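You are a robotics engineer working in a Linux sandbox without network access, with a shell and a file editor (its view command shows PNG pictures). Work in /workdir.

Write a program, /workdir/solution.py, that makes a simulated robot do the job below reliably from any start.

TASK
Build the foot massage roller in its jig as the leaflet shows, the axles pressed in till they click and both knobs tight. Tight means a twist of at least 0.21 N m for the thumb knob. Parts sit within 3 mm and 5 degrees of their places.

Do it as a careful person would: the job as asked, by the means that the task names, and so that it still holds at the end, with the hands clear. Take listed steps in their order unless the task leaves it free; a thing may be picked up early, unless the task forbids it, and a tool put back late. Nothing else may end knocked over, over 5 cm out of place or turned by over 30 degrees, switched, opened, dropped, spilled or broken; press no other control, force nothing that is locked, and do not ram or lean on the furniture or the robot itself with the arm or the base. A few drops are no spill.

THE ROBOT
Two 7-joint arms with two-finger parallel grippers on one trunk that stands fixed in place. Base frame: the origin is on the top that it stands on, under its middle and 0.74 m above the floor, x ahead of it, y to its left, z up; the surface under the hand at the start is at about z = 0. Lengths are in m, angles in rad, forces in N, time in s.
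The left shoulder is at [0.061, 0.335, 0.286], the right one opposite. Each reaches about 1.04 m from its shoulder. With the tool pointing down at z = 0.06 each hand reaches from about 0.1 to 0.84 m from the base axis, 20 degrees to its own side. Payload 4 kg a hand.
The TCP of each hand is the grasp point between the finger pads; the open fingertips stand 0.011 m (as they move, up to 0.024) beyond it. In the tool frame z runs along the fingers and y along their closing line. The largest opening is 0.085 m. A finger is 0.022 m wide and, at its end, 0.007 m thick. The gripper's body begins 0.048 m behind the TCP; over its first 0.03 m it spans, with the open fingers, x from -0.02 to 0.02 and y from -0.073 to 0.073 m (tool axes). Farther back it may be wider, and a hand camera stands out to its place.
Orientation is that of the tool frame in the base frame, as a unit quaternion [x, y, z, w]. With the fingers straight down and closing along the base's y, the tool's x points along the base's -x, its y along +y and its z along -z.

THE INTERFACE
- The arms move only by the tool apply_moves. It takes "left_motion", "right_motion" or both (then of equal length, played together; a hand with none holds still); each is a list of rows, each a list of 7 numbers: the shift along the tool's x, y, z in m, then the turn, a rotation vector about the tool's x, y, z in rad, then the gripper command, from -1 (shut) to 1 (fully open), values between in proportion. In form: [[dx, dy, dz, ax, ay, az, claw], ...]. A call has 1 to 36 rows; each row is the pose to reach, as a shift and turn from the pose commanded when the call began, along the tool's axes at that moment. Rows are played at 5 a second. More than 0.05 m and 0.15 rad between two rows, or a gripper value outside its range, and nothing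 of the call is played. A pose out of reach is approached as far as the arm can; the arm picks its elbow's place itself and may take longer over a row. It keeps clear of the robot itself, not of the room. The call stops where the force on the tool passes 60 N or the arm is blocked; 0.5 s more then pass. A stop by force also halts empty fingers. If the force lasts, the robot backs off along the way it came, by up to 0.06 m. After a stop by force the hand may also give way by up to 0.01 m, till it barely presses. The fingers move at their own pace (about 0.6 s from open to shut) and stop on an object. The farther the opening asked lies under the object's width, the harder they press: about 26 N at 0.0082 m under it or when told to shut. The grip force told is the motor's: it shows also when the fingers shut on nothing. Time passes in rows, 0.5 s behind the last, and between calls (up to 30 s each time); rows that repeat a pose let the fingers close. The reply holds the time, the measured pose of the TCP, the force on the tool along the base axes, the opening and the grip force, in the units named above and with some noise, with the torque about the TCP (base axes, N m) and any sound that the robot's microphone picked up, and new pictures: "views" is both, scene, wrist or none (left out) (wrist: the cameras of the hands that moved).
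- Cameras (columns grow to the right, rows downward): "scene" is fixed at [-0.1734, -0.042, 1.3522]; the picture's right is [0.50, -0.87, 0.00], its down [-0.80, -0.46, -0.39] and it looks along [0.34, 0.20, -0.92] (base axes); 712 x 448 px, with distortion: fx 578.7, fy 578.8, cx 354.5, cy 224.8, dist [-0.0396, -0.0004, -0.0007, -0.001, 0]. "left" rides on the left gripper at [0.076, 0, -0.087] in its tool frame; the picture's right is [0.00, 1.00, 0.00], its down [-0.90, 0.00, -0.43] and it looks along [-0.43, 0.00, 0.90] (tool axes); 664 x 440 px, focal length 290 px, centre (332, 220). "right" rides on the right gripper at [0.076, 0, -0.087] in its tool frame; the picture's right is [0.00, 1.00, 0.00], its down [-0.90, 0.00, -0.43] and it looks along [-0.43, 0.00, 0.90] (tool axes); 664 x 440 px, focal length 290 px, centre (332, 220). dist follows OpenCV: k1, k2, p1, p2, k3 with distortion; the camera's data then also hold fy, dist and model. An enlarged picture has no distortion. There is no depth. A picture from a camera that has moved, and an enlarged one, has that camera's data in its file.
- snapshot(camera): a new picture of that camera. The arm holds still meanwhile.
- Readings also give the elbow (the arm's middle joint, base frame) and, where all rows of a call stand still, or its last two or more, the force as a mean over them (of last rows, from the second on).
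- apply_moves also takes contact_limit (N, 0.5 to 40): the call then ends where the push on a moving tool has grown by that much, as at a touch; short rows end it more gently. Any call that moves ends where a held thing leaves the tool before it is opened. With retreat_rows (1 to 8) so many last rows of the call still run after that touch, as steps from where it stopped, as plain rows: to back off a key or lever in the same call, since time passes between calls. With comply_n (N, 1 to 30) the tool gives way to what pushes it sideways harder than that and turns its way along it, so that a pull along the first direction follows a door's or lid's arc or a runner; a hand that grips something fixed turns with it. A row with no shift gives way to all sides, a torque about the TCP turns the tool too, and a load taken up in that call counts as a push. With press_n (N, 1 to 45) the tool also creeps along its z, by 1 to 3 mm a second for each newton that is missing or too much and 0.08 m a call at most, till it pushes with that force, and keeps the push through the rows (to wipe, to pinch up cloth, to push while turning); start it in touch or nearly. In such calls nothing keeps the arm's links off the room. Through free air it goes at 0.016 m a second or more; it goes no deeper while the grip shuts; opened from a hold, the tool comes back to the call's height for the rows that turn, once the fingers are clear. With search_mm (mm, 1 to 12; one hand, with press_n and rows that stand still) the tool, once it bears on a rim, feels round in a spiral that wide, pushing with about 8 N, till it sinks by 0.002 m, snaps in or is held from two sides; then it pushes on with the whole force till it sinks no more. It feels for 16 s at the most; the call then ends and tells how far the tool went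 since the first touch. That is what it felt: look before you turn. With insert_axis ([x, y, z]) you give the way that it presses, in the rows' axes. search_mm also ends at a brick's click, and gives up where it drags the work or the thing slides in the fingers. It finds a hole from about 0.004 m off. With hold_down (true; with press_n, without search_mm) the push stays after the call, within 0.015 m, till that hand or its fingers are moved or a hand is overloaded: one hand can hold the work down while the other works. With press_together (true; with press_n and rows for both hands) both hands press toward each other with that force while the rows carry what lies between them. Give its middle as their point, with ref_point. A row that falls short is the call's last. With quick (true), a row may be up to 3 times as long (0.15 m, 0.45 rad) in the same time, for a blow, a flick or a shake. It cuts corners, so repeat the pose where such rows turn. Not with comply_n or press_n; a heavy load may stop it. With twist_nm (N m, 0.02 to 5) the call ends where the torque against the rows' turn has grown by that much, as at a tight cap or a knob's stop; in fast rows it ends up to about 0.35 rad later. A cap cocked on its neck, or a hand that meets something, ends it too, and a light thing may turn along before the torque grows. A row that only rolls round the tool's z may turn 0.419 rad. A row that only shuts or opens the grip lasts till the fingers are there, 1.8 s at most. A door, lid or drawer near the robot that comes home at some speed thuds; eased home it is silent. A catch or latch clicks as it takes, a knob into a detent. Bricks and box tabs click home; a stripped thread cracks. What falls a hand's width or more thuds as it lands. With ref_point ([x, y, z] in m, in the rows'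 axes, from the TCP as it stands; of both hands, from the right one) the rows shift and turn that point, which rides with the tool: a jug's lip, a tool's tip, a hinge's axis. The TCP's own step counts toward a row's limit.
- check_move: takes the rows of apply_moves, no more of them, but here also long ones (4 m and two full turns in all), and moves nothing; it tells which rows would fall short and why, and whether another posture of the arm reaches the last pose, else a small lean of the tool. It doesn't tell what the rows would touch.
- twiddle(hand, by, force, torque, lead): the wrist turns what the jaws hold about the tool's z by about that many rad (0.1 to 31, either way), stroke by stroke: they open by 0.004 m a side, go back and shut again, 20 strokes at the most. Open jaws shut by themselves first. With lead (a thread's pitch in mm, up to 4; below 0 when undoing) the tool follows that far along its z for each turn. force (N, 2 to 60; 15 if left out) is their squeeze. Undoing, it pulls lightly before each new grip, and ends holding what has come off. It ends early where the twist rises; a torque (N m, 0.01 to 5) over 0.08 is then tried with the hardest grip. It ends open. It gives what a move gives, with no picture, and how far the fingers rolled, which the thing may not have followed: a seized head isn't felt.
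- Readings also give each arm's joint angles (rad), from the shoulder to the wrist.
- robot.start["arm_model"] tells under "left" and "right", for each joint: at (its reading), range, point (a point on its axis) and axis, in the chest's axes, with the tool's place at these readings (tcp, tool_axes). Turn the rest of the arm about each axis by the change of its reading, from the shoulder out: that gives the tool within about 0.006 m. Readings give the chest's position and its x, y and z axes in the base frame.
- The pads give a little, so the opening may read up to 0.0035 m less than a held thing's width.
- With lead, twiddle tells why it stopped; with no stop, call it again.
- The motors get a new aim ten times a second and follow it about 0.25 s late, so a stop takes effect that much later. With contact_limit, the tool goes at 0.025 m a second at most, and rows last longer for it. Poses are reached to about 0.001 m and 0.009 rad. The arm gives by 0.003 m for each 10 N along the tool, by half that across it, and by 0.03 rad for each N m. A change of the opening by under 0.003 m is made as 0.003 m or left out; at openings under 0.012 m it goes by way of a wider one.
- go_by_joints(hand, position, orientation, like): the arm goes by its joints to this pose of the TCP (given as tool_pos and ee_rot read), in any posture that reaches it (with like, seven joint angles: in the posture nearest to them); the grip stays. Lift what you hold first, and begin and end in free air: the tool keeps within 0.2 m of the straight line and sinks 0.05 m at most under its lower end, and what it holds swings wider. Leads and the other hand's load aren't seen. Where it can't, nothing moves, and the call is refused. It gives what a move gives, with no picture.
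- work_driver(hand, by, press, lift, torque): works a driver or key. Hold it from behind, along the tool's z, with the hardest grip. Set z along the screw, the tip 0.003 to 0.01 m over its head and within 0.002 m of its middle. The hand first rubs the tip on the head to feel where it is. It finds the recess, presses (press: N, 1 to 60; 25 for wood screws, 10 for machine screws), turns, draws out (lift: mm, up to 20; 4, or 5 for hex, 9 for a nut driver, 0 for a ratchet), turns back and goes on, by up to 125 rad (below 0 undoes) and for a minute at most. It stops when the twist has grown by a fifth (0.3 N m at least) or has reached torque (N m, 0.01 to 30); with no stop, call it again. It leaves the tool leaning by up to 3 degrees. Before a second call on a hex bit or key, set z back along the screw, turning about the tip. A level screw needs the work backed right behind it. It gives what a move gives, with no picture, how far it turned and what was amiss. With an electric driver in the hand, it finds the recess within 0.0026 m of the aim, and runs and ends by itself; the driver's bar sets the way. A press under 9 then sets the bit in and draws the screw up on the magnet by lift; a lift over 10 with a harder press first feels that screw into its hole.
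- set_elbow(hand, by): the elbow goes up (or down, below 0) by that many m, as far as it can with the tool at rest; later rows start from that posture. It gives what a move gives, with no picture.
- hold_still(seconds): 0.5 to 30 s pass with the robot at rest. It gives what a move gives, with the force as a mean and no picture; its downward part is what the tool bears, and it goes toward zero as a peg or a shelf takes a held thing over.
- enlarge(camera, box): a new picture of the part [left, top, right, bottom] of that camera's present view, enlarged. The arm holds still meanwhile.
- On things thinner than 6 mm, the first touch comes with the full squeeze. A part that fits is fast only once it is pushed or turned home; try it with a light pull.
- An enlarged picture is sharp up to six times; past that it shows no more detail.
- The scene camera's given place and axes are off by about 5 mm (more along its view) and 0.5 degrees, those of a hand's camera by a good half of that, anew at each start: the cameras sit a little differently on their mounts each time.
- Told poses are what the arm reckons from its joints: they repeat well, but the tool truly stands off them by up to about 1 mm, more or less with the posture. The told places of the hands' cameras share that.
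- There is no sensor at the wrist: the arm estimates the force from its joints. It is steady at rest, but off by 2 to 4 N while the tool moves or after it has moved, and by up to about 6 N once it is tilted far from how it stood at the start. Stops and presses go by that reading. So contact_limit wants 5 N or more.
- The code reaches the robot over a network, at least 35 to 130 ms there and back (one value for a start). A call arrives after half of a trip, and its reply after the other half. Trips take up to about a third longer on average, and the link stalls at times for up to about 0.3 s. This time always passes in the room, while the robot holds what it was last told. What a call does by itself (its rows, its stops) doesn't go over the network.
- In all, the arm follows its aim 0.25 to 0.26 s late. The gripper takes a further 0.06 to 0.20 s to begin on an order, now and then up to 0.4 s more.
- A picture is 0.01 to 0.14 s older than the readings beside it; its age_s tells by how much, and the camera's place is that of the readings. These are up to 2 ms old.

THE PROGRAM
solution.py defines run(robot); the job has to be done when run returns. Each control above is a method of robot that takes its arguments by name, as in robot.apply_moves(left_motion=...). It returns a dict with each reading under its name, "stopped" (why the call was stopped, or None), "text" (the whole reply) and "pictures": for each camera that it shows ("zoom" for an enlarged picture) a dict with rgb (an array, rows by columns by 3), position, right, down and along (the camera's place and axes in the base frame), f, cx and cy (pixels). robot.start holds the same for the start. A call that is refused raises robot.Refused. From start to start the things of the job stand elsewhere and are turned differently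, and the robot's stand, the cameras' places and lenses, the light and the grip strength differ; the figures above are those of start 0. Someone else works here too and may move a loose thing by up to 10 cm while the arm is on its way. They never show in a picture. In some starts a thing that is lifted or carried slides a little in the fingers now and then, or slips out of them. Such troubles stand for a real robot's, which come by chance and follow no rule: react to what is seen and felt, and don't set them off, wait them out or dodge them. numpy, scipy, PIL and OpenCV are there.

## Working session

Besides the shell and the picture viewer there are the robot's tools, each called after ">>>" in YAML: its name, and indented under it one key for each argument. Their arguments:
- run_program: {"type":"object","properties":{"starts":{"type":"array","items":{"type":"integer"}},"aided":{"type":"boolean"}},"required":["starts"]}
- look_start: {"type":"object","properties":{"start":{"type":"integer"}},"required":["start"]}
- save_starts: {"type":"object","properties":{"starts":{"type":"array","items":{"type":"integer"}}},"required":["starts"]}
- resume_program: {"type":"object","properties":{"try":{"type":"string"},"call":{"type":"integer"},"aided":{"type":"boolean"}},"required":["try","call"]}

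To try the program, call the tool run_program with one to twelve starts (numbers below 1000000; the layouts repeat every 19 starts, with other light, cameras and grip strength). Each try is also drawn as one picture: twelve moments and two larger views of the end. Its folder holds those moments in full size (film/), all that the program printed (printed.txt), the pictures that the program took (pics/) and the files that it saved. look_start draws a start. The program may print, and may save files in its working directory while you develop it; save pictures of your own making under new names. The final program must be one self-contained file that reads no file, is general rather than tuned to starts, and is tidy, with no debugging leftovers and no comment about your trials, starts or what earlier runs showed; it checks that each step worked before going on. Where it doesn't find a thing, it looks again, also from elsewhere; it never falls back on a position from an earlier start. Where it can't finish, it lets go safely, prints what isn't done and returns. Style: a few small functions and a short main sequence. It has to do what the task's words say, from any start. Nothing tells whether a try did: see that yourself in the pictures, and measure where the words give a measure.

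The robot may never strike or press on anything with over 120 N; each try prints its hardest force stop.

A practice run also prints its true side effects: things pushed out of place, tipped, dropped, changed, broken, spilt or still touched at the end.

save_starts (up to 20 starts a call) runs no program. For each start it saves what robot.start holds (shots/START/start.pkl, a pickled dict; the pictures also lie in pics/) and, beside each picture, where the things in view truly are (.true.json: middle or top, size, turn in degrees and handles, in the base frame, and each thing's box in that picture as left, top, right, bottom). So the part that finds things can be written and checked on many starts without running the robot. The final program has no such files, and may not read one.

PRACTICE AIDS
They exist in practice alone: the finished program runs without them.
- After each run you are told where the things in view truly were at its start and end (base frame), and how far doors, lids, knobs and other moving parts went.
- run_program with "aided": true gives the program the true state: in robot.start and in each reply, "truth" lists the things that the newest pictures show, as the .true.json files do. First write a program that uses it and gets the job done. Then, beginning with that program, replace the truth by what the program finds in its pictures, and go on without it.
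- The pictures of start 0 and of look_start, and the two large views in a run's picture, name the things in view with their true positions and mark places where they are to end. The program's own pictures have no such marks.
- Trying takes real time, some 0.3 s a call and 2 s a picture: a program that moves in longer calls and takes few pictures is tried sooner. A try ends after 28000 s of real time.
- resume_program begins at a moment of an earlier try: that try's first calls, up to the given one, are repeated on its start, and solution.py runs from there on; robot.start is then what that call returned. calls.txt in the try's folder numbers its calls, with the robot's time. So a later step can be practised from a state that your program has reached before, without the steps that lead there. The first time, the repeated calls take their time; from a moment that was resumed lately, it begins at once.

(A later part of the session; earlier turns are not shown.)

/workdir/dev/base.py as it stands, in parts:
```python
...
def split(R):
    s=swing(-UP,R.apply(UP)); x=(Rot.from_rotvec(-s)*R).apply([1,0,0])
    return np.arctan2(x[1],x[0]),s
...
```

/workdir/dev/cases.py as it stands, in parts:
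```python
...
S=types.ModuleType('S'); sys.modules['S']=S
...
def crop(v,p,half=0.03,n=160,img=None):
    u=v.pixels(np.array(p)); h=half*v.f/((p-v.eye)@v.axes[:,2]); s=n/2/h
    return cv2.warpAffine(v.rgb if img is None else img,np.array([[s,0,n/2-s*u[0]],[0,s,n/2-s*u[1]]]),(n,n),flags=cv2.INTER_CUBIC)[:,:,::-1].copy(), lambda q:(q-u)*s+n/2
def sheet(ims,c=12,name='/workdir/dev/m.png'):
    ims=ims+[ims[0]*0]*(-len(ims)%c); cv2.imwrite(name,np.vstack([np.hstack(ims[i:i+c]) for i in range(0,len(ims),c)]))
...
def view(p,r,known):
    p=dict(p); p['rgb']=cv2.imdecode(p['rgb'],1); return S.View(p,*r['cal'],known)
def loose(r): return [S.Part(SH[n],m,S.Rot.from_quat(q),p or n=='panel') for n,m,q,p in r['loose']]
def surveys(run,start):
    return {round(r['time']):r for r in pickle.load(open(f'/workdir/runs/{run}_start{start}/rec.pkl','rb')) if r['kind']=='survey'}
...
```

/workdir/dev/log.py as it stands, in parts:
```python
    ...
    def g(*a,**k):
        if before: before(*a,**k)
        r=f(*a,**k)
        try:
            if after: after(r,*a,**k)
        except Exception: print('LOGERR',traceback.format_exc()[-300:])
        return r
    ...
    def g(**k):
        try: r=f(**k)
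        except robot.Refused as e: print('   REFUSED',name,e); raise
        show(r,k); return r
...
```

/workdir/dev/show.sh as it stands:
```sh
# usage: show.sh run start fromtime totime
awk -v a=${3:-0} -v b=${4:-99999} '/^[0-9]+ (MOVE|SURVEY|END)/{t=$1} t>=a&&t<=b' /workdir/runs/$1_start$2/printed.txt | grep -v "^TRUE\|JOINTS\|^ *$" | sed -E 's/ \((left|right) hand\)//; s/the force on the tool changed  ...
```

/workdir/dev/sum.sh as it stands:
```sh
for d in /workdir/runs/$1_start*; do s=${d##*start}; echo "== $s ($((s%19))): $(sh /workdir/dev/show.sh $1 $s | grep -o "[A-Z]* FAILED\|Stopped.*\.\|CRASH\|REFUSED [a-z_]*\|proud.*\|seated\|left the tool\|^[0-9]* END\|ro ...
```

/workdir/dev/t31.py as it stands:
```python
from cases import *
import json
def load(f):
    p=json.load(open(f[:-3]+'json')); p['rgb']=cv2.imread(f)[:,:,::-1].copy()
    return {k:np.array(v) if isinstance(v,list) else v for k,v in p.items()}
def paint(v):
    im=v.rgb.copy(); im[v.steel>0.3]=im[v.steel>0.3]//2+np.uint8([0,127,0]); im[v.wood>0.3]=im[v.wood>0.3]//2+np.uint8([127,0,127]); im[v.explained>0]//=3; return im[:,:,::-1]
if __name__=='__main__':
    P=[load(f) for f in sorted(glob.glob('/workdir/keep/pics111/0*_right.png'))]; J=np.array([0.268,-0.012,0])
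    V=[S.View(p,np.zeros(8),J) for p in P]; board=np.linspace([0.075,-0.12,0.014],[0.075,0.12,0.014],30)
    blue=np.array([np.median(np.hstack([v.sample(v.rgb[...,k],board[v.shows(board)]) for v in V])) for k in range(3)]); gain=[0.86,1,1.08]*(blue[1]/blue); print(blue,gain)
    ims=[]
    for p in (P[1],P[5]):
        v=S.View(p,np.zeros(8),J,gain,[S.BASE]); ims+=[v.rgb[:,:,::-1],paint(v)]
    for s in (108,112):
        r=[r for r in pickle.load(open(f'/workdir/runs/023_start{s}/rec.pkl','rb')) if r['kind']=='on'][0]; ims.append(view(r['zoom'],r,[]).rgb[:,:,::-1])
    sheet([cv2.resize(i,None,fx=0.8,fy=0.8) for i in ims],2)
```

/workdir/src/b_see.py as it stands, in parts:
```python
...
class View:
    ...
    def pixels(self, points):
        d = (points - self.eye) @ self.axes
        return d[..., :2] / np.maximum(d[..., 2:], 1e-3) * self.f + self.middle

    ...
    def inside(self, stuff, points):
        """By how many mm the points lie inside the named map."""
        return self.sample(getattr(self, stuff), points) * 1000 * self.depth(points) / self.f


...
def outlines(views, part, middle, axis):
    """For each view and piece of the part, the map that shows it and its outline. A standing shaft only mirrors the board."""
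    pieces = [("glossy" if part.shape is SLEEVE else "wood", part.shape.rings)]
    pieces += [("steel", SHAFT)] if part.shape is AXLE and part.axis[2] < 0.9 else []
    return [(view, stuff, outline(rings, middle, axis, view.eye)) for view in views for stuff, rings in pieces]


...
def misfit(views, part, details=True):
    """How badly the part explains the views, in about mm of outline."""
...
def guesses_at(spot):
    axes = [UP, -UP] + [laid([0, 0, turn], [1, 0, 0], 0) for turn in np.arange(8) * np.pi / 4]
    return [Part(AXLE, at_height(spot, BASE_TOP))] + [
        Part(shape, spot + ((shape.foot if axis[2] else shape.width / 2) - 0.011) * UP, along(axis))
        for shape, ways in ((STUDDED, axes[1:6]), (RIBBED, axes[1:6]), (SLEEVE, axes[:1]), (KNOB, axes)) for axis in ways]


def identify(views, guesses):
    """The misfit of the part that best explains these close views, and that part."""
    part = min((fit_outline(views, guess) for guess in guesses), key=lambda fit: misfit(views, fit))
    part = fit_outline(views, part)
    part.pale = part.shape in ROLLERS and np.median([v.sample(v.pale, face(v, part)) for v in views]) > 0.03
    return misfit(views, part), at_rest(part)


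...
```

>>> run_program:
  starts: [111,230,215,1015,1016,233,212,204]
  aided: true

```text
start 111: the program ran to its end; ended at 1233 s after 613 calls; force stops 0; side effects: none; picture: runs/027_start111/film.png
truly, at the start (base frame, m): side panel middle [0.417, -0.012, 0.034], turned -90.0 degrees; pale studded roller middle [0.148, 0.28, 0.018], turned -126.0 degrees; dark studded roller middle [0.481, 0.231, 0.032], turned 88.0 degrees; pale studded roller middle [0.298, 0.243, 0.032], turned -175.0 degrees; dark ribbed roller middle [0.489, 0.29, 0.027], turned 0.0 degrees; pale ribbed roller middle [0.322, 0.164, 0.027], turned -90.0 degrees; pale ribbed roller middle [0.372, 0.239, 0.027], turned 99.0 degrees; dark ribbed roller middle [0.226, 0.216, 0.027], turned 105.0 degrees; pale studded roller middle [0.331, 0.323, 0.032], turned 44.0 degrees; dark studded roller middle [0.242, 0.164, 0.032], turned -90.0 degrees; pale studded roller middle [0.473, 0.368, 0.032], turned -100.0 degrees; spacer sleeve middle [0.412, -0.232, 0.069], turned -90.0 degrees; spacer sleeve middle [0.412, -0.312, 0.069], turned -90.0 degrees; roller axle middle [0.327, -0.212, 0.085], turned -90.0 degrees; roller axle middle [0.327, -0.277, 0.085], turned -90.0 degrees; roller axle middle [0.327, -0.342, 0.085], turned -90.0 degrees
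truly, at the end (base frame, m): side panel middle [0.272, -0.013, 0.148], turned -91.0 degrees; pale studded roller middle [0.283, -0.058, 0.121], turned 159.0 degrees; dark studded roller middle [0.283, 0.033, 0.085], turned 179.0 degrees; pale studded roller middle [0.283, 0.033, 0.05], turned 148.0 degrees; dark ribbed roller middle [0.282, -0.012, 0.125], turned -75.0 degrees; pale ribbed roller middle [0.283, -0.012, 0.072], turned -124.0 degrees; pale ribbed roller middle [0.283, -0.012, 0.099], turned 37.0 degrees; dark ribbed roller middle [0.283, -0.012, 0.045], turned 101.0 degrees; pale studded roller middle [0.283, 0.034, 0.121], turned -72.0 degrees; dark studded roller middle [0.283, -0.058, 0.085], turned -167.0 degrees; pale studded roller middle [0.283, -0.058, 0.05], turned 176.0 degrees; spacer sleeve middle [0.269, 0.082, 0.085], turned -37.0 degrees; spacer sleeve middle [0.267, -0.106, 0.085], turned -46.0 degrees; roller axle middle [0.283, 0.034, 0.085], turned -45.0 degrees; roller axle middle [0.283, -0.012, 0.085], turned -45.0 degrees; roller axle middle [0.283, -0.058, 0.085], turned -45.0 degrees

start 230: the program ran to its end; ended at 672 s after 461 calls; force stops 0; side effects: none; picture: runs/027_start230/film.png
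truly, at the start (base frame, m): side panel middle [0.367, 0.238, 0.034], turned -90.0 degrees; dark studded roller middle [0.433, 0.473, 0.032], turned -128.0 degrees; pale studded roller middle [0.192, 0.482, 0.032], turned -90.0 degrees; dark ribbed roller middle [0.321, 0.474, 0.027], turned 28.0 degrees; pale ribbed roller middle [0.272, 0.414, 0.027], turned -90.0 degrees; pale ribbed roller middle [0.324, 0.532, 0.027], turned -82.0 degrees; dark ribbed roller middle [0.222, 0.566, 0.027], turned -108.0 degrees; pale studded roller middle [0.326, 0.612, 0.032], turned -32.0 degrees; dark studded roller middle [0.125, 0.408, 0.018], turned 158.0 degrees; pale studded roller middle [0.401, 0.612, 0.032], turned -47.0 degrees; spacer sleeve middle [0.362, 0.018, 0.069], turned -90.0 degrees; spacer sleeve middle [0.362, -0.062, 0.069], turned -90.0 degrees; roller axle middle [0.277, 0.038, 0.085], turned -90.0 degrees; roller axle middle [0.277, -0.027, 0.085], turned -90.0 degrees; roller axle middle [0.277, -0.092, 0.085], turned -90.0 degrees; thumb knob middle [0.114, -0.07, 0.011], turned 58.0 degrees
truly, at the end (base frame, m): side panel middle [0.367, 0.238, 0.034], turned -90.0 degrees; pale studded roller middle [0.123, 0.635, 0.018], turned -177.0 degrees; dark studded roller middle [0.232, 0.284, 0.085], turned 168.0 degrees; pale studded roller middle [0.233, 0.284, 0.05], turned -126.0 degrees; dark ribbed roller middle [0.234, 0.239, 0.045], turned -104.0 degrees; pale ribbed roller middle [0.272, 0.414, 0.027], turned -90.0 degrees; pale ribbed roller middle [0.234, 0.193, 0.045], turned 167.0 degrees; dark ribbed roller middle [0.222, 0.566, 0.027], turned -108.0 degrees; pale studded roller middle [0.326, 0.612, 0.032], turned -32.0 degrees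; dark studded roller middle [0.125, 0.408, 0.018], turned 158.0 degrees; pale studded roller middle [0.401, 0.612, 0.032], turned -47.0 degrees; spacer sleeve middle [0.362, 0.018, 0.069], turned -90.0 degrees; spacer sleeve middle [0.362, -0.062, 0.069], turned -90.0 degrees; roller axle middle [0.233, 0.285, 0.085], turned -45.0 degrees; roller axle middle [0.233, 0.239, 0.085], turned -75.0 degrees; roller axle middle [0.233, 0.193, 0.085], turned -59.0 degrees

start 215: the program ran to its end; ended at 1428 s after 699 calls; force stops 0; side effects: none; picture: runs/027_start215/film.png
truly, at the start (base frame, m): side panel middle [0.417, -0.012, 0.034], turned -90.0 degrees; pale studded roller middle [0.164, 0.238, 0.018], turned 115.0 degrees; dark studded roller middle [0.494, 0.214, 0.032], turned 44.0 degrees; pale studded roller middle [0.222, 0.314, 0.032], turned -132.0 degrees; dark ribbed roller middle [0.355, 0.323, 0.027], turned 114.0 degrees; pale ribbed roller middle [0.269, 0.151, 0.027], turned 159.0 degrees; pale ribbed roller middle [0.463, 0.299, 0.027], turned 18.0 degrees; dark ribbed roller middle [0.151, 0.347, 0.013], turned -29.0 degrees; pale studded roller middle [0.43, 0.36, 0.032], turned -167.0 degrees; dark studded roller middle [0.16, 0.2, 0.017], turned 96.0 degrees; pale studded roller middle [0.357, 0.384, 0.032], turned 96.0 degrees; spacer sleeve middle [0.412, -0.232, 0.069], turned -90.0 degrees; spacer sleeve middle [0.412, -0.312, 0.069], turned -90.0 degrees; roller axle middle [0.327, -0.212, 0.085], turned -90.0 degrees; roller axle middle [0.327, -0.277, 0.085], turned -90.0 degrees; roller axle middle [0.327, -0.342, 0.085], turned -90.0 degrees
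truly, at the end (base frame, m): side panel middle [0.272, -0.012, 0.148], turned -90.0 degrees; pale studded roller middle [0.282, 0.033, 0.121], turned 96.0 degrees; dark studded roller middle [0.282, 0.033, 0.085], turned 3.0 degrees; pale studded roller middle [0.282, 0.034, 0.05], turned 179.0 degrees; dark ribbed roller middle [0.282, -0.012, 0.045], turned 164.0 degrees; pale ribbed roller middle [0.282, -0.012, 0.099], turned 113.0 degrees; pale ribbed roller middle [0.283, -0.012, 0.072], turned -42.0 degrees; dark ribbed roller middle [0.283, -0.012, 0.125], turned -133.0 degrees; pale studded roller middle [0.283, -0.058, 0.05], turned 104.0 degrees; dark studded roller middle [0.283, -0.059, 0.085], turned -121.0 degrees; pale studded roller middle [0.283, -0.058, 0.121], turned -3.0 degrees; spacer sleeve middle [0.267, 0.082, 0.085], turned -38.0 degrees; spacer sleeve middle [0.268, -0.107, 0.085], turned -45.0 degrees; roller axle middle [0.283, 0.034, 0.085], turned -45.0 degrees; roller axle middle [0.283, -0.012, 0.085], turned -45.0 degrees; roller axle middle [0.283, -0.058, 0.085], turned -46.0 degrees

start 1015: the program ran to its end; ended at 1163 s after 561 calls; force stops 0; side effects: none; picture: runs/027_start1015/film.png
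truly, at the start (base frame, m): side panel middle [0.417, 0.288, 0.034], turned -90.0 degrees; pale studded roller middle [0.159, 0.683, 0.018], turned -160.0 degrees; dark studded roller middle [0.345, 0.524, 0.032], turned -47.0 degrees; pale studded roller middle [0.271, 0.67, 0.032], turned 74.0 degrees; dark ribbed roller middle [0.478, 0.605, 0.027], turned 145.0 degrees; pale ribbed roller middle [0.322, 0.464, 0.027], turned -90.0 degrees; pale ribbed roller middle [0.473, 0.535, 0.027], turned 1.0 degrees; dark ribbed roller middle [0.208, 0.539, 0.027], turned -23.0 degrees; pale studded roller middle [0.415, 0.642, 0.032], turned -71.0 degrees; dark studded roller middle [0.143, 0.46, 0.018], turned 38.0 degrees; pale studded roller middle [0.405, 0.561, 0.032], turned -167.0 degrees; spacer sleeve middle [0.412, 0.068, 0.069], turned -90.0 degrees; spacer sleeve middle [0.412, -0.012, 0.069], turned -90.0 degrees; roller axle middle [0.327, 0.088, 0.085], turned -90.0 degrees; roller axle middle [0.327, 0.023, 0.085], turned -90.0 degrees; roller axle middle [0.327, -0.042, 0.085], turned -90.0 degrees
truly, at the end (base frame, m): side panel middle [0.272, 0.288, 0.148], turned -90.0 degrees; pale studded roller middle [0.282, 0.242, 0.121], turned 66.0 degrees; dark studded roller middle [0.283, 0.334, 0.085], turned -125.0 degrees; pale studded roller middle [0.283, 0.242, 0.05], turned -30.0 degrees; dark ribbed roller middle [0.283, 0.288, 0.125], turned 40.0 degrees; pale ribbed roller middle [0.283, 0.287, 0.072], turned -178.0 degrees; pale ribbed roller middle [0.283, 0.288, 0.099], turned -118.0 degrees; dark ribbed roller middle [0.283, 0.288, 0.045], turned -112.0 degrees; pale studded roller middle [0.283, 0.334, 0.121], turned -85.0 degrees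; dark studded roller middle [0.282, 0.242, 0.085], turned -39.0 degrees; pale studded roller middle [0.282, 0.334, 0.05], turned 83.0 degrees; spacer sleeve middle [0.268, 0.382, 0.085], turned -9.0 degrees; spacer sleeve middle [0.268, 0.194, 0.085], turned -120.0 degrees; roller axle middle [0.283, 0.334, 0.085], turned -59.0 degrees; roller axle middle [0.283, 0.288, 0.085], turned -75.0 degrees; roller axle middle [0.283, 0.242, 0.085], turned -105.0 degrees

start 1016: the program ran to its end; ended at 1217 s after 555 calls; force stops 0; side effects: none; picture: runs/027_start1016/film.png
truly, at the start (base frame, m): side panel middle [0.417, 0.188, 0.034], turned -90.0 degrees; pale studded roller middle [0.161, 0.516, 0.018], turned -36.0 degrees; dark studded roller middle [0.383, 0.552, 0.032], turned 104.0 degrees; pale studded roller middle [0.298, 0.498, 0.032], turned -89.0 degrees; dark ribbed roller middle [0.491, 0.454, 0.027], turned -59.0 degrees; pale ribbed roller middle [0.15, 0.348, 0.013], turned -153.0 degrees; pale ribbed roller middle [0.366, 0.475, 0.027], turned -64.0 degrees; dark ribbed roller middle [0.162, 0.453, 0.013], turned -121.0 degrees; pale studded roller middle [0.322, 0.568, 0.032], turned -90.0 degrees; dark studded roller middle [0.242, 0.364, 0.032], turned -90.0 degrees; pale studded roller middle [0.349, 0.418, 0.032], turned 176.0 degrees; spacer sleeve middle [0.412, -0.032, 0.069], turned -90.0 degrees; spacer sleeve middle [0.412, -0.112, 0.069], turned -90.0 degrees; roller axle middle [0.327, -0.012, 0.085], turned -90.0 degrees; roller axle middle [0.327, -0.077, 0.085], turned -90.0 degrees; roller axle middle [0.327, -0.142, 0.085], turned -90.0 degrees
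truly, at the end (base frame, m): side panel middle [0.272, 0.188, 0.148], turned -90.0 degrees; pale studded roller middle [0.283, 0.143, 0.121], turned -170.0 degrees; dark studded roller middle [0.284, 0.234, 0.085], turned 10.0 degrees; pale studded roller middle [0.284, 0.234, 0.121], turned 167.0 degrees; dark ribbed roller middle [0.283, 0.188, 0.045], turned 109.0 degrees; pale ribbed roller middle [0.283, 0.189, 0.099], turned 101.0 degrees; pale ribbed roller middle [0.282, 0.188, 0.072], turned -157.0 degrees; dark ribbed roller middle [0.283, 0.189, 0.125], turned 104.0 degrees; pale studded roller middle [0.284, 0.234, 0.05], turned 180.0 degrees; dark studded roller middle [0.283, 0.143, 0.085], turned -123.0 degrees; pale studded roller middle [0.282, 0.142, 0.05], turned 107.0 degrees; spacer sleeve middle [0.269, 0.282, 0.085], turned -90.0 degrees; spacer sleeve middle [0.268, 0.094, 0.085], turned -120.0 degrees; roller axle middle [0.283, 0.234, 0.085], turned -60.0 degrees; roller axle middle [0.283, 0.188, 0.085], turned -76.0 degrees; roller axle middle [0.283, 0.142, 0.085], turned -60.0 degrees

start 233: the program ran to its end; ended at 1180 s after 521 calls; force stops 0; side effects: none; picture: runs/027_start233/film.png
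truly, at the start (base frame, m): side panel middle [0.417, 0.188, 0.034], turned -90.0 degrees; pale studded roller middle [0.161, 0.543, 0.017], turned 89.0 degrees; dark studded roller middle [0.428, 0.442, 0.032], turned 8.0 degrees; pale studded roller middle [0.163, 0.429, 0.017], turned -87.0 degrees; dark ribbed roller middle [0.336, 0.416, 0.027], turned -1.0 degrees; pale ribbed roller middle [0.322, 0.364, 0.027], turned -90.0 degrees; pale ribbed roller middle [0.44, 0.593, 0.027], turned 98.0 degrees; dark ribbed roller middle [0.272, 0.461, 0.027], turned 127.0 degrees; pale studded roller middle [0.36, 0.565, 0.032], turned 70.0 degrees; dark studded roller middle [0.155, 0.361, 0.018], turned 127.0 degrees; pale studded roller middle [0.476, 0.499, 0.032], turned -34.0 degrees; spacer sleeve middle [0.412, -0.032, 0.069], turned -90.0 degrees; spacer sleeve middle [0.412, -0.112, 0.069], turned -90.0 degrees; roller axle middle [0.327, -0.012, 0.085], turned -90.0 degrees; roller axle middle [0.327, -0.077, 0.085], turned -90.0 degrees; roller axle middle [0.327, -0.142, 0.085], turned -90.0 degrees
truly, at the end (base frame, m): side panel middle [0.272, 0.189, 0.148], turned -90.0 degrees; pale studded roller middle [0.282, 0.235, 0.121], turned -56.0 degrees; dark studded roller middle [0.283, 0.234, 0.085], turned -61.0 degrees; pale studded roller middle [0.283, 0.143, 0.121], turned 39.0 degrees; dark ribbed roller middle [0.282, 0.188, 0.125], turned -60.0 degrees; pale ribbed roller middle [0.282, 0.188, 0.099], turned 150.0 degrees; pale ribbed roller middle [0.283, 0.188, 0.072], turned 15.0 degrees; dark ribbed roller middle [0.283, 0.188, 0.045], turned 39.0 degrees; pale studded roller middle [0.283, 0.143, 0.05], turned -42.0 degrees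; dark studded roller middle [0.283, 0.143, 0.085], turned 58.0 degrees; pale studded roller middle [0.283, 0.235, 0.05], turned -106.0 degrees; spacer sleeve middle [0.267, 0.282, 0.085], turned -90.0 degrees; spacer sleeve middle [0.269, 0.094, 0.085], turned -119.0 degrees; roller axle middle [0.283, 0.234, 0.085], turned -60.0 degrees; roller axle middle [0.283, 0.188, 0.085], turned -74.0 degrees; roller axle middle [0.283, 0.142, 0.085], turned -60.0 degrees

start 212: the program ran to its end; ended at 1169 s after 535 calls; force stops 0; side effects: none; picture: runs/027_start212/film.png
truly, at the start (base frame, m): side panel middle [0.417, 0.088, 0.034], turned -90.0 degrees; dark studded roller middle [0.475, 0.356, 0.032], turned 32.0 degrees; pale studded roller middle [0.166, 0.324, 0.017], turned 81.0 degrees; dark ribbed roller middle [0.38, 0.353, 0.027], turned 61.0 degrees; pale ribbed roller middle [0.281, 0.25, 0.027], turned 149.0 degrees; pale ribbed roller middle [0.406, 0.435, 0.027], turned -172.0 degrees; dark ribbed roller middle [0.3, 0.363, 0.027], turned -68.0 degrees; pale studded roller middle [0.323, 0.435, 0.032], turned -91.0 degrees; dark studded roller middle [0.214, 0.243, 0.032], turned 95.0 degrees; pale studded roller middle [0.489, 0.417, 0.032], turned -109.0 degrees; spacer sleeve middle [0.412, -0.132, 0.069], turned -90.0 degrees; spacer sleeve middle [0.412, -0.212, 0.069], turned -90.0 degrees; roller axle middle [0.327, -0.112, 0.085], turned -90.0 degrees; roller axle middle [0.327, -0.177, 0.085], turned -90.0 degrees; roller axle middle [0.327, -0.242, 0.085], turned -90.0 degrees; thumb knob middle [0.203, -0.119, 0.025], turned 47.0 degrees
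truly, at the end (base frame, m): side panel middle [0.272, 0.088, 0.148], turned -90.0 degrees; pale studded roller middle [0.283, 0.134, 0.121], turned 148.0 degrees; dark studded roller middle [0.283, 0.134, 0.085], turned -61.0 degrees; pale studded roller middle [0.283, 0.043, 0.121], turned 168.0 degrees; dark ribbed roller middle [0.282, 0.089, 0.045], turned 4.0 degrees; pale ribbed roller middle [0.284, 0.088, 0.099], turned 118.0 degrees; pale ribbed roller middle [0.283, 0.088, 0.072], turned 77.0 degrees; dark ribbed roller middle [0.283, 0.089, 0.125], turned -145.0 degrees; pale studded roller middle [0.283, 0.043, 0.05], turned 114.0 degrees; dark studded roller middle [0.283, 0.042, 0.085], turned 77.0 degrees; pale studded roller middle [0.282, 0.135, 0.05], turned 153.0 degrees; spacer sleeve middle [0.267, 0.183, 0.085], turned -68.0 degrees; spacer sleeve middle [0.268, -0.006, 0.085], turned -114.0 degrees; roller axle middle [0.283, 0.135, 0.085], turned -60.0 degrees; roller axle middle [0.283, 0.089, 0.085], turned -59.0 degrees; roller axle middle [0.283, 0.043, 0.085], turned -45.0 degrees

start 204: the program ran to its end; ended at 1324 s after 625 calls; force stops 0; side effects: none; picture: runs/027_start204/film.png
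truly, at the start (base frame, m): side panel middle [0.367, 0.238, 0.034], turned -90.0 degrees; pale studded roller middle [0.115, 0.487, 0.018], turned -6.0 degrees; dark studded roller middle [0.272, 0.55, 0.032], turned -90.0 degrees; pale studded roller middle [0.154, 0.651, 0.032], turned 139.0 degrees; dark ribbed roller middle [0.296, 0.497, 0.027], turned -173.0 degrees; pale ribbed roller middle [0.252, 0.427, 0.027], turned 33.0 degrees; pale ribbed roller middle [0.341, 0.597, 0.027], turned -162.0 degrees; dark ribbed roller middle [0.118, 0.561, 0.013], turned -119.0 degrees; pale studded roller middle [0.272, 0.618, 0.032], turned -90.0 degrees; dark studded roller middle [0.122, 0.401, 0.018], turned 123.0 degrees; pale studded roller middle [0.415, 0.502, 0.032], turned 179.0 degrees; spacer sleeve middle [0.362, 0.018, 0.069], turned -90.0 degrees; spacer sleeve middle [0.362, -0.062, 0.069], turned -90.0 degrees; roller axle middle [0.277, 0.038, 0.085], turned -90.0 degrees; roller axle middle [0.277, -0.027, 0.085], turned -90.0 degrees; roller axle middle [0.277, -0.092, 0.085], turned -90.0 degrees
truly, at the end (base frame, m): side panel middle [0.222, 0.237, 0.148], turned -90.0 degrees; pale studded roller middle [0.233, 0.192, 0.121], turned 169.0 degrees; dark studded roller middle [0.233, 0.283, 0.085], turned -124.0 degrees; pale studded roller middle [0.233, 0.283, 0.121], turned -8.0 degrees; dark ribbed roller middle [0.233, 0.238, 0.045], turned 40.0 degrees; pale ribbed roller middle [0.233, 0.238, 0.072], turned -35.0 degrees; pale ribbed roller middle [0.233, 0.237, 0.099], turned 92.0 degrees; dark ribbed roller middle [0.233, 0.237, 0.125], turned 137.0 degrees; pale studded roller middle [0.233, 0.192, 0.05], turned 115.0 degrees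; dark studded roller middle [0.233, 0.192, 0.085], turned 88.0 degrees; pale studded roller middle [0.233, 0.283, 0.05], turned 106.0 degrees; spacer sleeve middle [0.218, 0.332, 0.085], turned 0.0 degrees; spacer sleeve middle [0.218, 0.144, 0.085], turned -120.0 degrees; roller axle middle [0.233, 0.284, 0.085], turned -46.0 degrees; roller axle middle [0.233, 0.238, 0.085], turned -76.0 degrees; roller axle middle [0.233, 0.192, 0.085], turned -60.0 degrees
```

```bash
cd /workdir; sh dev/sum.sh 027 | cut -c1-400; W=130 sh dev/show.sh 027 230 | grep -v "lowered\|play" | head -70; cp -r runs/027_start230/pics keep/pics230; rm -rf runs/*/pics; cd dev; cat > t33.py <<'E'
from t31 import *
R=surveys('027',230); r=R[min(R)]; print(r['cal'][2]); ims=[]
for p in r['wide'][1:3]:
    v=view(p,r,loose(r)); ims+=[v.rgb[:,:,::-1],(255*(v.rgb[:,:,::-1]/255)**0.45).astype(np.uint8),paint(v)]
sheet([cv2.resize(i,None,fx=0.75,fy=0.75) for i in ims],3)
E
python t33.py
```

```text
== 1015 (8): REFUSED go_by_joints;proud -0.0;seated;2x rose to the torque;proud -0.7;seated;2x rose to the torque;proud -0.8;1155x END;
== 1016 (9): PICK FAILED;proud -0.2;seated;2x rose to the torque;proud -0.8;seated;2x rose to the torque;proud -0.7;1206x END;
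== 111 (16): PICK FAILED;proud -0.2;seated;2x rose to the torque;proud -0.7;seated;rose to the torque;proud -0.8;1220x END;
== 204 (14): REFUSED go_by_joints;PICK FAILED;left the tool;LOWER FAILED;proud -0.1;seated;2x rose to the torque;proud -0.7;seated;rose to the torque;proud -0.6;1316x END;
== 212 (3): proud -0.2;seated;2x rose to the torque;proud -0.7;seated;rose to the torque;proud -0.9;1156x END;
== 215 (6): PICK FAILED;proud -0.0;seated;rose to the torque;proud -0.9;left the tool;PICK FAILED;seated;proud -0.4;1415x END;
== 230 (2): REFUSED go_by_joints;PICK FAILED;Stopped at the ribbed roller: it was not found.;657x END;
== 233 (5): proud -0.1;seated;2x rose to the torque;proud -0.6;seated;rose to the torque;proud -0.7;1169x END;
cal [-0.5 -0.8 -1.4 2.8 2.5 1. -1. 0.7 221.9 237.5 1.5 366.8 237.8 2.4] 0.06
cal [-2.9 3.2 2.1 1.8 -0.9 -5.7 -1.1 0.8 221. 237.7 0.4 366. 237.9 2.6] 0.1
58 SURVEY 0.05 0.28
 no [-0.144 0.11 ] 3 pale studded roller [-145.2 124.4 31.1] ax [-0.67 0.75 0. ] 1.67
 seen [-0.098 0.396] 4 pale studded roller [-97.9 395.6 17.7] 0.83
 seen [-0.094 0.168] 4 studded roller [-95.5 168.6 17.7] 0.52
 seen [-0.03 0.242] 4 pale studded roller [-28.7 242.9 31.7] 0.52
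 seen [0. 0.326] 4 ribbed roller [1. 326.8 27.3] 0.4
 seen [0.052 0.176] 4 pale studded roller [51.1 175. 26.6] ax [0. 0.05 1. ] 0.66
 seen [0.1 0.234] 4 ribbed roller [99.9 235.1 27.3] 0.41
 seen [0.102 0.292] 4 pale studded roller [103. 293. 27.] ax [-0.03 -0. 1. ] 0.64
 seen [0.104 0.374] 4 pale studded roller [105.1 373.1 31.7] 0.54
 no [0.128 0.242] 4 axle [126.6 242.8 22.8] 1.84
 seen [0.18 0.372] 4 pale studded roller [180. 373.1 31.7] 0.56
 seen [0.212 0.234] 4 studded roller [212.2 234.3 31.7] 0.6
 seen [-0.146 0.134] 3 axle [-145.7 137.8 26.2] 1.12
94 SURVEY 0.05 -0.28
 REFUSED go_by_joints it found no way there; nothing moved
 seen [-0.108 -0.308] 4 knob [-107.1 -306.7 11. ] ax [0. 0. -1.] 0.68
 seen [-0.01 -0.412] 4 knob [-10.2 -411.4 25. ] 0.39
 seen [0.056 -0.332] 4 axle [55.4 -329.3 30. ] 0.7
 seen [0.056 -0.268] 4 axle [55.5 -264.1 30.1] 0.66
 seen [0.056 -0.2 ] 4 axle [55.5 -198.8 29.8] 0.66
 seen [0.14 -0.3 ] 4 sleeve [140.2 -298.9 69. ] 0.51
 seen [0.14 -0.22] 4 sleeve [140.3 -219.3 69. ] 0.46
148 MOVE left axle [55.5 -198.8 29.8] lean 16 head 300 -> GOAL [11. 46. 32.] head 345
 again [0.3 -0.1 0. ] 0.94
185 MOVE right axle [55.5 -264.1 30.1] lean 0 head 60 -> GOAL [11. 0. 32.] head 75
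 again [-0.2 0. 0. ] 0.64
226 MOVE right axle [55.4 -329.3 30. ] lean 0 head 45 -> GOAL [11. -46. 32.] head 75
 again [-0.2 -0.2 0. ] 0.76
255 MOVE left pale studded roller [-28.7 242.9 31.7] lean 24 head 45 -> GOAL [11. 46. 93.] head 15
 again [-0.4 0. 0. ] 0.45
289 MOVE left ribbed roller [99.9 235.1 27.3] lean 8 head 60 -> GOAL [11. 0. 93.] head 300
 again [-0.3 -0. 0. ] 0.26
320 MOVE left pale studded roller [103. 293. 27.] ax [-0.03 -0. 1. ] lean 8 head 180 -> GOAL [11. -46. 93.] head 255
 again [0.4 0.2 0. ] 0.49
348 MOVE left studded roller [212.2 234.3 31.7] lean 24 head 135 -> GOAL [11. 46. 93.] head 15
 again None 0.58
 PICK FAILED gap 0.0521
361 SURVEY 0.21 0.24
 no [0.13 0.244] 4 axle [127.7 242.3 19.3] 2.66
 no [0.13 0.312] 4 axle [127.5 312.3 19.8] 2.56
 seen [0.202 0.306] 4 studded roller [201.5 305.9 31.7] 0.57
 truly dark studded roller [203. 306. 32.] 0 err [-1.6 -0.3 -0.3]
386 MOVE left studded roller [201.5 305.9 31.7] lean 24 head 75 -> GOAL [11. 46. 93.] head 15
 again [0.4 -0.8 0. ] 0.74
423 SURVEY 0.05 0.28
 no [-0.13 0.118] 3 pale ribbed roller [-139.7 128.1 37.9] ax [-0.64 0.75 0.16] 1.88
 no [-0.084 0.42 ] 4 axle [-94.5 412.5 31.2] inf
457 SURVEY 0.10 0.00
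482 SURVEY -0.10 0.15
507 SURVEY 0.12 0.36
 no [0.05 0.242] 4 axle [49.8 240.3 14.7] ax [-0.21 -0.41 0.89] 2.44
 no [-0.08 0.43] 4 axle [-98. 423.2 5.5] 1.59
542 SURVEY -0.10 0.40
 no [-0.104 0.436] 4 knob [-89.4 424.2 28.2] ax [0.63 -0.77 0. ] inf
577 SURVEY 0.05 -0.28
603 SURVEY -0.10 -0.10
 no [-0.258 -0.212] 4 axle [-256.5 -213.3 39.9] 1.97
 no [-0.238 -0.222] 4 pale studded roller [-235.5 -215.6 46.6] ax [1. 0.03 0.02] 2.03
Stopped at the ribbed roller: it was not found. Not fitted: ribbed roller, studded roller, studded roller, ribbed roller, studded 
657 END
[0.91863636 1.         1.10347826]
```

View /workdir/dev/m.png

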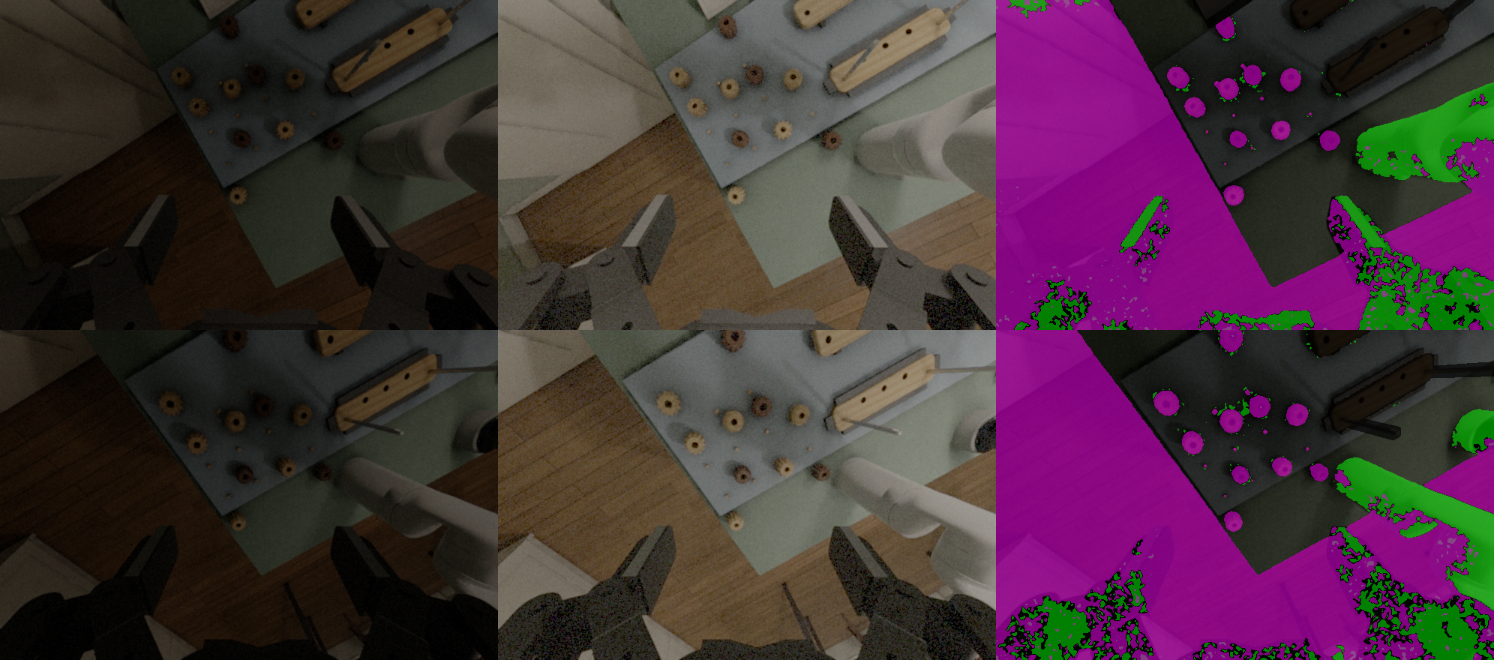

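```bash
cd /workdir && grep -h twiddle runs/027_start215/printed.txt | sed -E "s/.*\['fingers/fingers/" | cut -c1-70 | tr '\n' ' '; cd dev; cat > t34.py <<'E'
from cases import *
from multiprocessing import Pool
def groups():
    for d in sorted(glob.glob('/workdir/runs/02[7-9]_*')):
        s=d.split('start')[-1]; R=surveys(d.split('/')[-1][:3],s)
        for t in sorted(R)[:2]:
            r=R[t]; j=r['cal'][1]; T=[]
            for t in [t for TT in r['truth'] for t in TT]:
                c=S.Rot.from_euler('z',-j[2]).apply(np.array(t['centre'])-[j[0],j[1],0])
                if any(k in t['name'] for k in ('ed roller','knob','sleeve','axle')): T.append((t['name'],c))
            P=[]
            for p,_ in r['zoom']:
                if not any(np.all(p==q) for q in P): P.append(p)
            for p in P:
                n,c=min(T,key=lambda t:np.linalg.norm((t[1]-p)[:2]))
                yield s,n if np.linalg.norm((c-p)[:2])<0.015 else None,p-[0,0,0.02],dict(cal=r['cal'],loose=r['loose']),[z for q,z in r['zoom'] if np.all(p==q)]
def f(a):
    s,n,p,r,Z=a; V=[view(z,r,loose(r)) for z in Z]
    if len(V)<2: return None
    F={sh.name:S.identify(V,[g for g in S.guesses_at(p) if g.shape is sh]) for sh in (S.STUDDED,S.RIBBED,S.KNOB,S.AXLE,S.SLEEVE)}
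    return s,n,p,{k:(m,S.misfit(V,q,False),q.middle[2],q.pale) for k,(m,q) in F.items()}
if __name__=='__main__':
    O=[o for o in Pool(2).imap(f,groups()) if o]; by={}
    for s,n,p,F in O:
        if n is None: k=min(F,key=F.get); by.setdefault(s,[]).append(f'?{k[:2]}{F[k][0]:.2f}'); continue
        k=[k for k in F if k in n][0]; o=min((q for q in F if q!=k),key=F.get)
        by.setdefault(s,[]).append(f"{k[:2]}{F[k][0]:.1f}{F[o][0]-F[k][0]:+.2f}"+(f"({F[o][1]-F[k][1]:+.2f})" if 'roller' in k else '')+'!COL'*int(F[k][3]!=('pale' in n)))
    for s in by: print(s,' '.join(sorted(by[s])))
E
time python t34.py
```

```text
fingers rolled: 16.755', 'strokes: 6'] fingers rolled: 15.708', 'strokes: 6'] fingers rolled: 5.428', 'strokes: 4', 'stopped: the twist at the wrist fingers rolled: 0.035', 'strokes: 2', 'stopped: the twist at the wrist fingers rolled: 15.359', 'strokes: 6'] fingers rolled: 15.708', 'strokes: 6'] fingers rolled: 7.016', 'strokes: 5', 'stopped: the twist at the wrist fingers rolled: 0.035', 'strokes: 2', 'stopped: the twist at the wrist 1015 ?kn0.29 ?kn0.38 ax0.6+2.85 ax0.6+inf ax0.6+inf ri0.2+0.54(+0.49) ri0.2+0.60(+0.58) ri0.2+0.67(+0.66) ri0.3+0.20(+0.16) sl0.4+1.60 sl0.4+1.60 st0.4+0.64(+0.28) st0.4+0.71(+0.31) st0.5+0.52(+0.15) st0.5+0.65(+0.14) st0.6+0.54(+0.00) st0.6+0.74(+0.38)
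1016 ?kn0.59 ?kn0.78 ax0.6+2.21 ax0.6+inf ax0.7+1.77 ri0.3+0.44(+0.44) ri0.3+0.87(+0.54) ri0.4+0.17(+0.16) ri0.5+0.19(+0.19) sl0.4+1.41 sl0.4+1.66 st0.5+0.61(+0.24) st0.5+0.61(+0.32) st0.5+0.66(+0.18) st0.5+0.68(+0.26) st0.6+0.45(+0.03) st0.7+0.54(+0.04)
111 ?kn0.27 ?kn0.57 ax0.6+1.59 ax0.6+inf ax0.7+inf ri0.3+0.18(+0.19) ri0.3+0.28(+0.28) ri0.3+0.46(+0.45) ri0.3+0.59(+0.55) sl0.3+1.68 sl0.4+1.52 st0.5+0.57(+0.22) st0.5+0.60(+0.34) st0.5+0.66(+0.25) st0.6+0.50(+0.13) st0.6+0.99(+0.32) st0.7+0.47(-0.00)
204 ?kn0.48 ?kn0.54 ax0.5+1.98 ax0.5+inf ax0.6+inf ri0.2+0.37(+0.34) ri0.2+0.56(+0.50) ri0.3+0.53(+0.54) ri0.4+0.24(+0.22) sl0.3+1.65 sl0.3+1.66 st0.4+0.72(+0.39) st0.5+0.57(+0.15) st0.5+0.58(+0.23) st0.5+0.70(+0.23) st0.6+0.47(-0.03) st1.0+0.67(+0.45)
212 ?kn0.33 ?kn0.64 ?sl2.09 ax0.6+inf ax0.6+inf ax0.7+inf ri0.2+0.54(+0.52) ri0.3+0.20(+0.14) ri0.3+0.23(+0.19) ri0.3+0.54(+0.53) sl0.4+1.61 sl0.5+1.47 st0.4+1.06(+0.95) st0.5+0.58(+0.26) st0.5+0.70(+0.30) st0.5+0.79(+0.34) st0.6+0.53(+0.19) st0.6+0.59(+0.05)
215 ?kn0.27 ?kn0.48 ax0.6+1.72 ax0.6+1.89 ax0.6+inf ri0.8+0.16(+0.13) ri0.9+0.44(+0.16) ri1.0+0.32(+0.28) ri1.2+0.13(-0.05) sl0.3+1.70 sl0.4+1.56 st0.9+0.35(+0.00) st1.0+0.44(+0.44) st1.0+0.47(-0.19) st1.0+0.56(+0.04) st1.1+0.52(-0.02) st1.1+0.59(+0.26)
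230 ?ax1.12 ?ax1.84 ?kn0.39 ?kn0.68 ?st1.67 ax0.7+1.86 ax0.7+1.99 ax0.7+2.11 ri0.4+0.30(+0.26) ri0.4+0.35(+0.35) ri0.7-0.01(-0.04) ri0.8-0.15(-0.15) sl0.5+1.23 sl0.5+1.29 st0.5+0.53(+0.11) st0.5+0.57(+0.24) st0.5+0.64(+0.27) st0.6+0.50(+0.09) st0.6+0.63(+0.32) st0.8+0.80(+0.26)
233 ?kn0.40 ?kn0.94 ax0.5+inf ax0.6+2.22 ax0.6+inf ri0.3+0.29(+0.23) ri0.4+0.53(+0.49) ri0.5+0.38(+0.33) ri0.7+0.38(+0.22) sl0.3+1.75 sl0.4+1.46 st0.5+0.63(+0.23) st0.5+0.64(+0.21) st0.5+0.92(+0.80) st0.5+0.94(+0.84) st0.6+0.82(+0.33) st0.7+0.54(+0.02)
real	2m38.715s
user	5m0.403s
sys	0m1.178s
```

```bash
cd /workdir/dev; cat > t35.py <<'E'
from t34 import *
ims=[]
for s,n,p,r,Z in groups():
    if s in('215','230','1016') and n and 'pale ribbed' in n:
        V=[view(z,r,loose(r)) for z in Z]; m,q=S.identify(V,[g for g in S.guesses_at(p) if g.shape is S.RIBBED])
        print(s,r['cal'][2].round(2),round(m,2),(q.middle*1000).round(1),[np.percentile(v.inside(st,rim),[25,50,75]).round(1).tolist() for v,st,rim in S.outlines(V,q,q.middle,q.axis)])
        for v in V:
            im=(255*np.clip(v.rgb/np.percentile(v.rgb,99),0,1)).astype(np.uint8); im[abs(v.wood)<0.8]=(255,0,255)
            im,tf=crop(v,q.middle,0.03,180,im); cv2.polylines(im,[tf(v.pixels(S.outlines([v],q,q.middle,q.axis)[0][2])).round().astype(np.int32)],True,(0,255,0)); cv2.putText(im,s,(2,12),0,0.45,(0,0,255),1); ims.append(im)
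sheet(ims,8)
E
python t35.py; grep "^cal" ../runs/027_start215/printed.txt
```

```text
1016 [0.99 1.   1.01] 0.54 [-121.9  160.5   13.3] [[0.2, 0.5, 0.7], [0.2, 0.5, 0.8], [0.4, 0.5, 0.9], [0.4, 0.6, 0.8]]
1016 [0.99 1.   1.01] 0.39 [ 93.9 287.5  27.3] [[0.2, 0.3, 0.5], [0.0, 0.3, 0.8], [-0.1, 0.3, 0.7], [0.3, 0.4, 0.5]]
215 [0.95 1.   1.03] 0.82 [ -0.5 163.4  27.3] [[-2.3, -0.0, 2.6], [-0.3, -0.0, 0.5], [-0.0, 0.3, 0.4], [-0.4, 0.1, 1.2]]
215 [0.95 1.   1.03] 1.21 [192.  311.3  27.3] [[-1.9, -0.1, 1.9], [0.3, 0.5, 0.7], [-1.0, 0.1, 1.3], [-2.6, -0.1, 3.5]]
230 [0.92 1.   1.1 ] 0.67 [ 51.1 175.1  27.3] [[0.1, 0.5, 1.1], [0.2, 0.7, 1.0], [0.5, 0.8, 0.9], [0.4, 0.9, 1.2]]
230 [0.92 1.   1.1 ] 0.79 [103.  292.8  27.3] [[0.3, 0.8, 1.1], [0.3, 0.8, 1.4], [0.6, 0.9, 1.1], [0.3, 0.7, 1.0]]
cal [ -1.    0.6   2.   -0.4  -1.   -1.9   0.6  -1.3 271.8 -12.4  -0.9 416.7 -12.5   0.2] 0.07
cal [ -4.7   0.1   1.8   4.6   6.7  -2.6  -3.6  -3.  271.8 -11.    3.3 416.6 -10.4   4.5] 0.08
```

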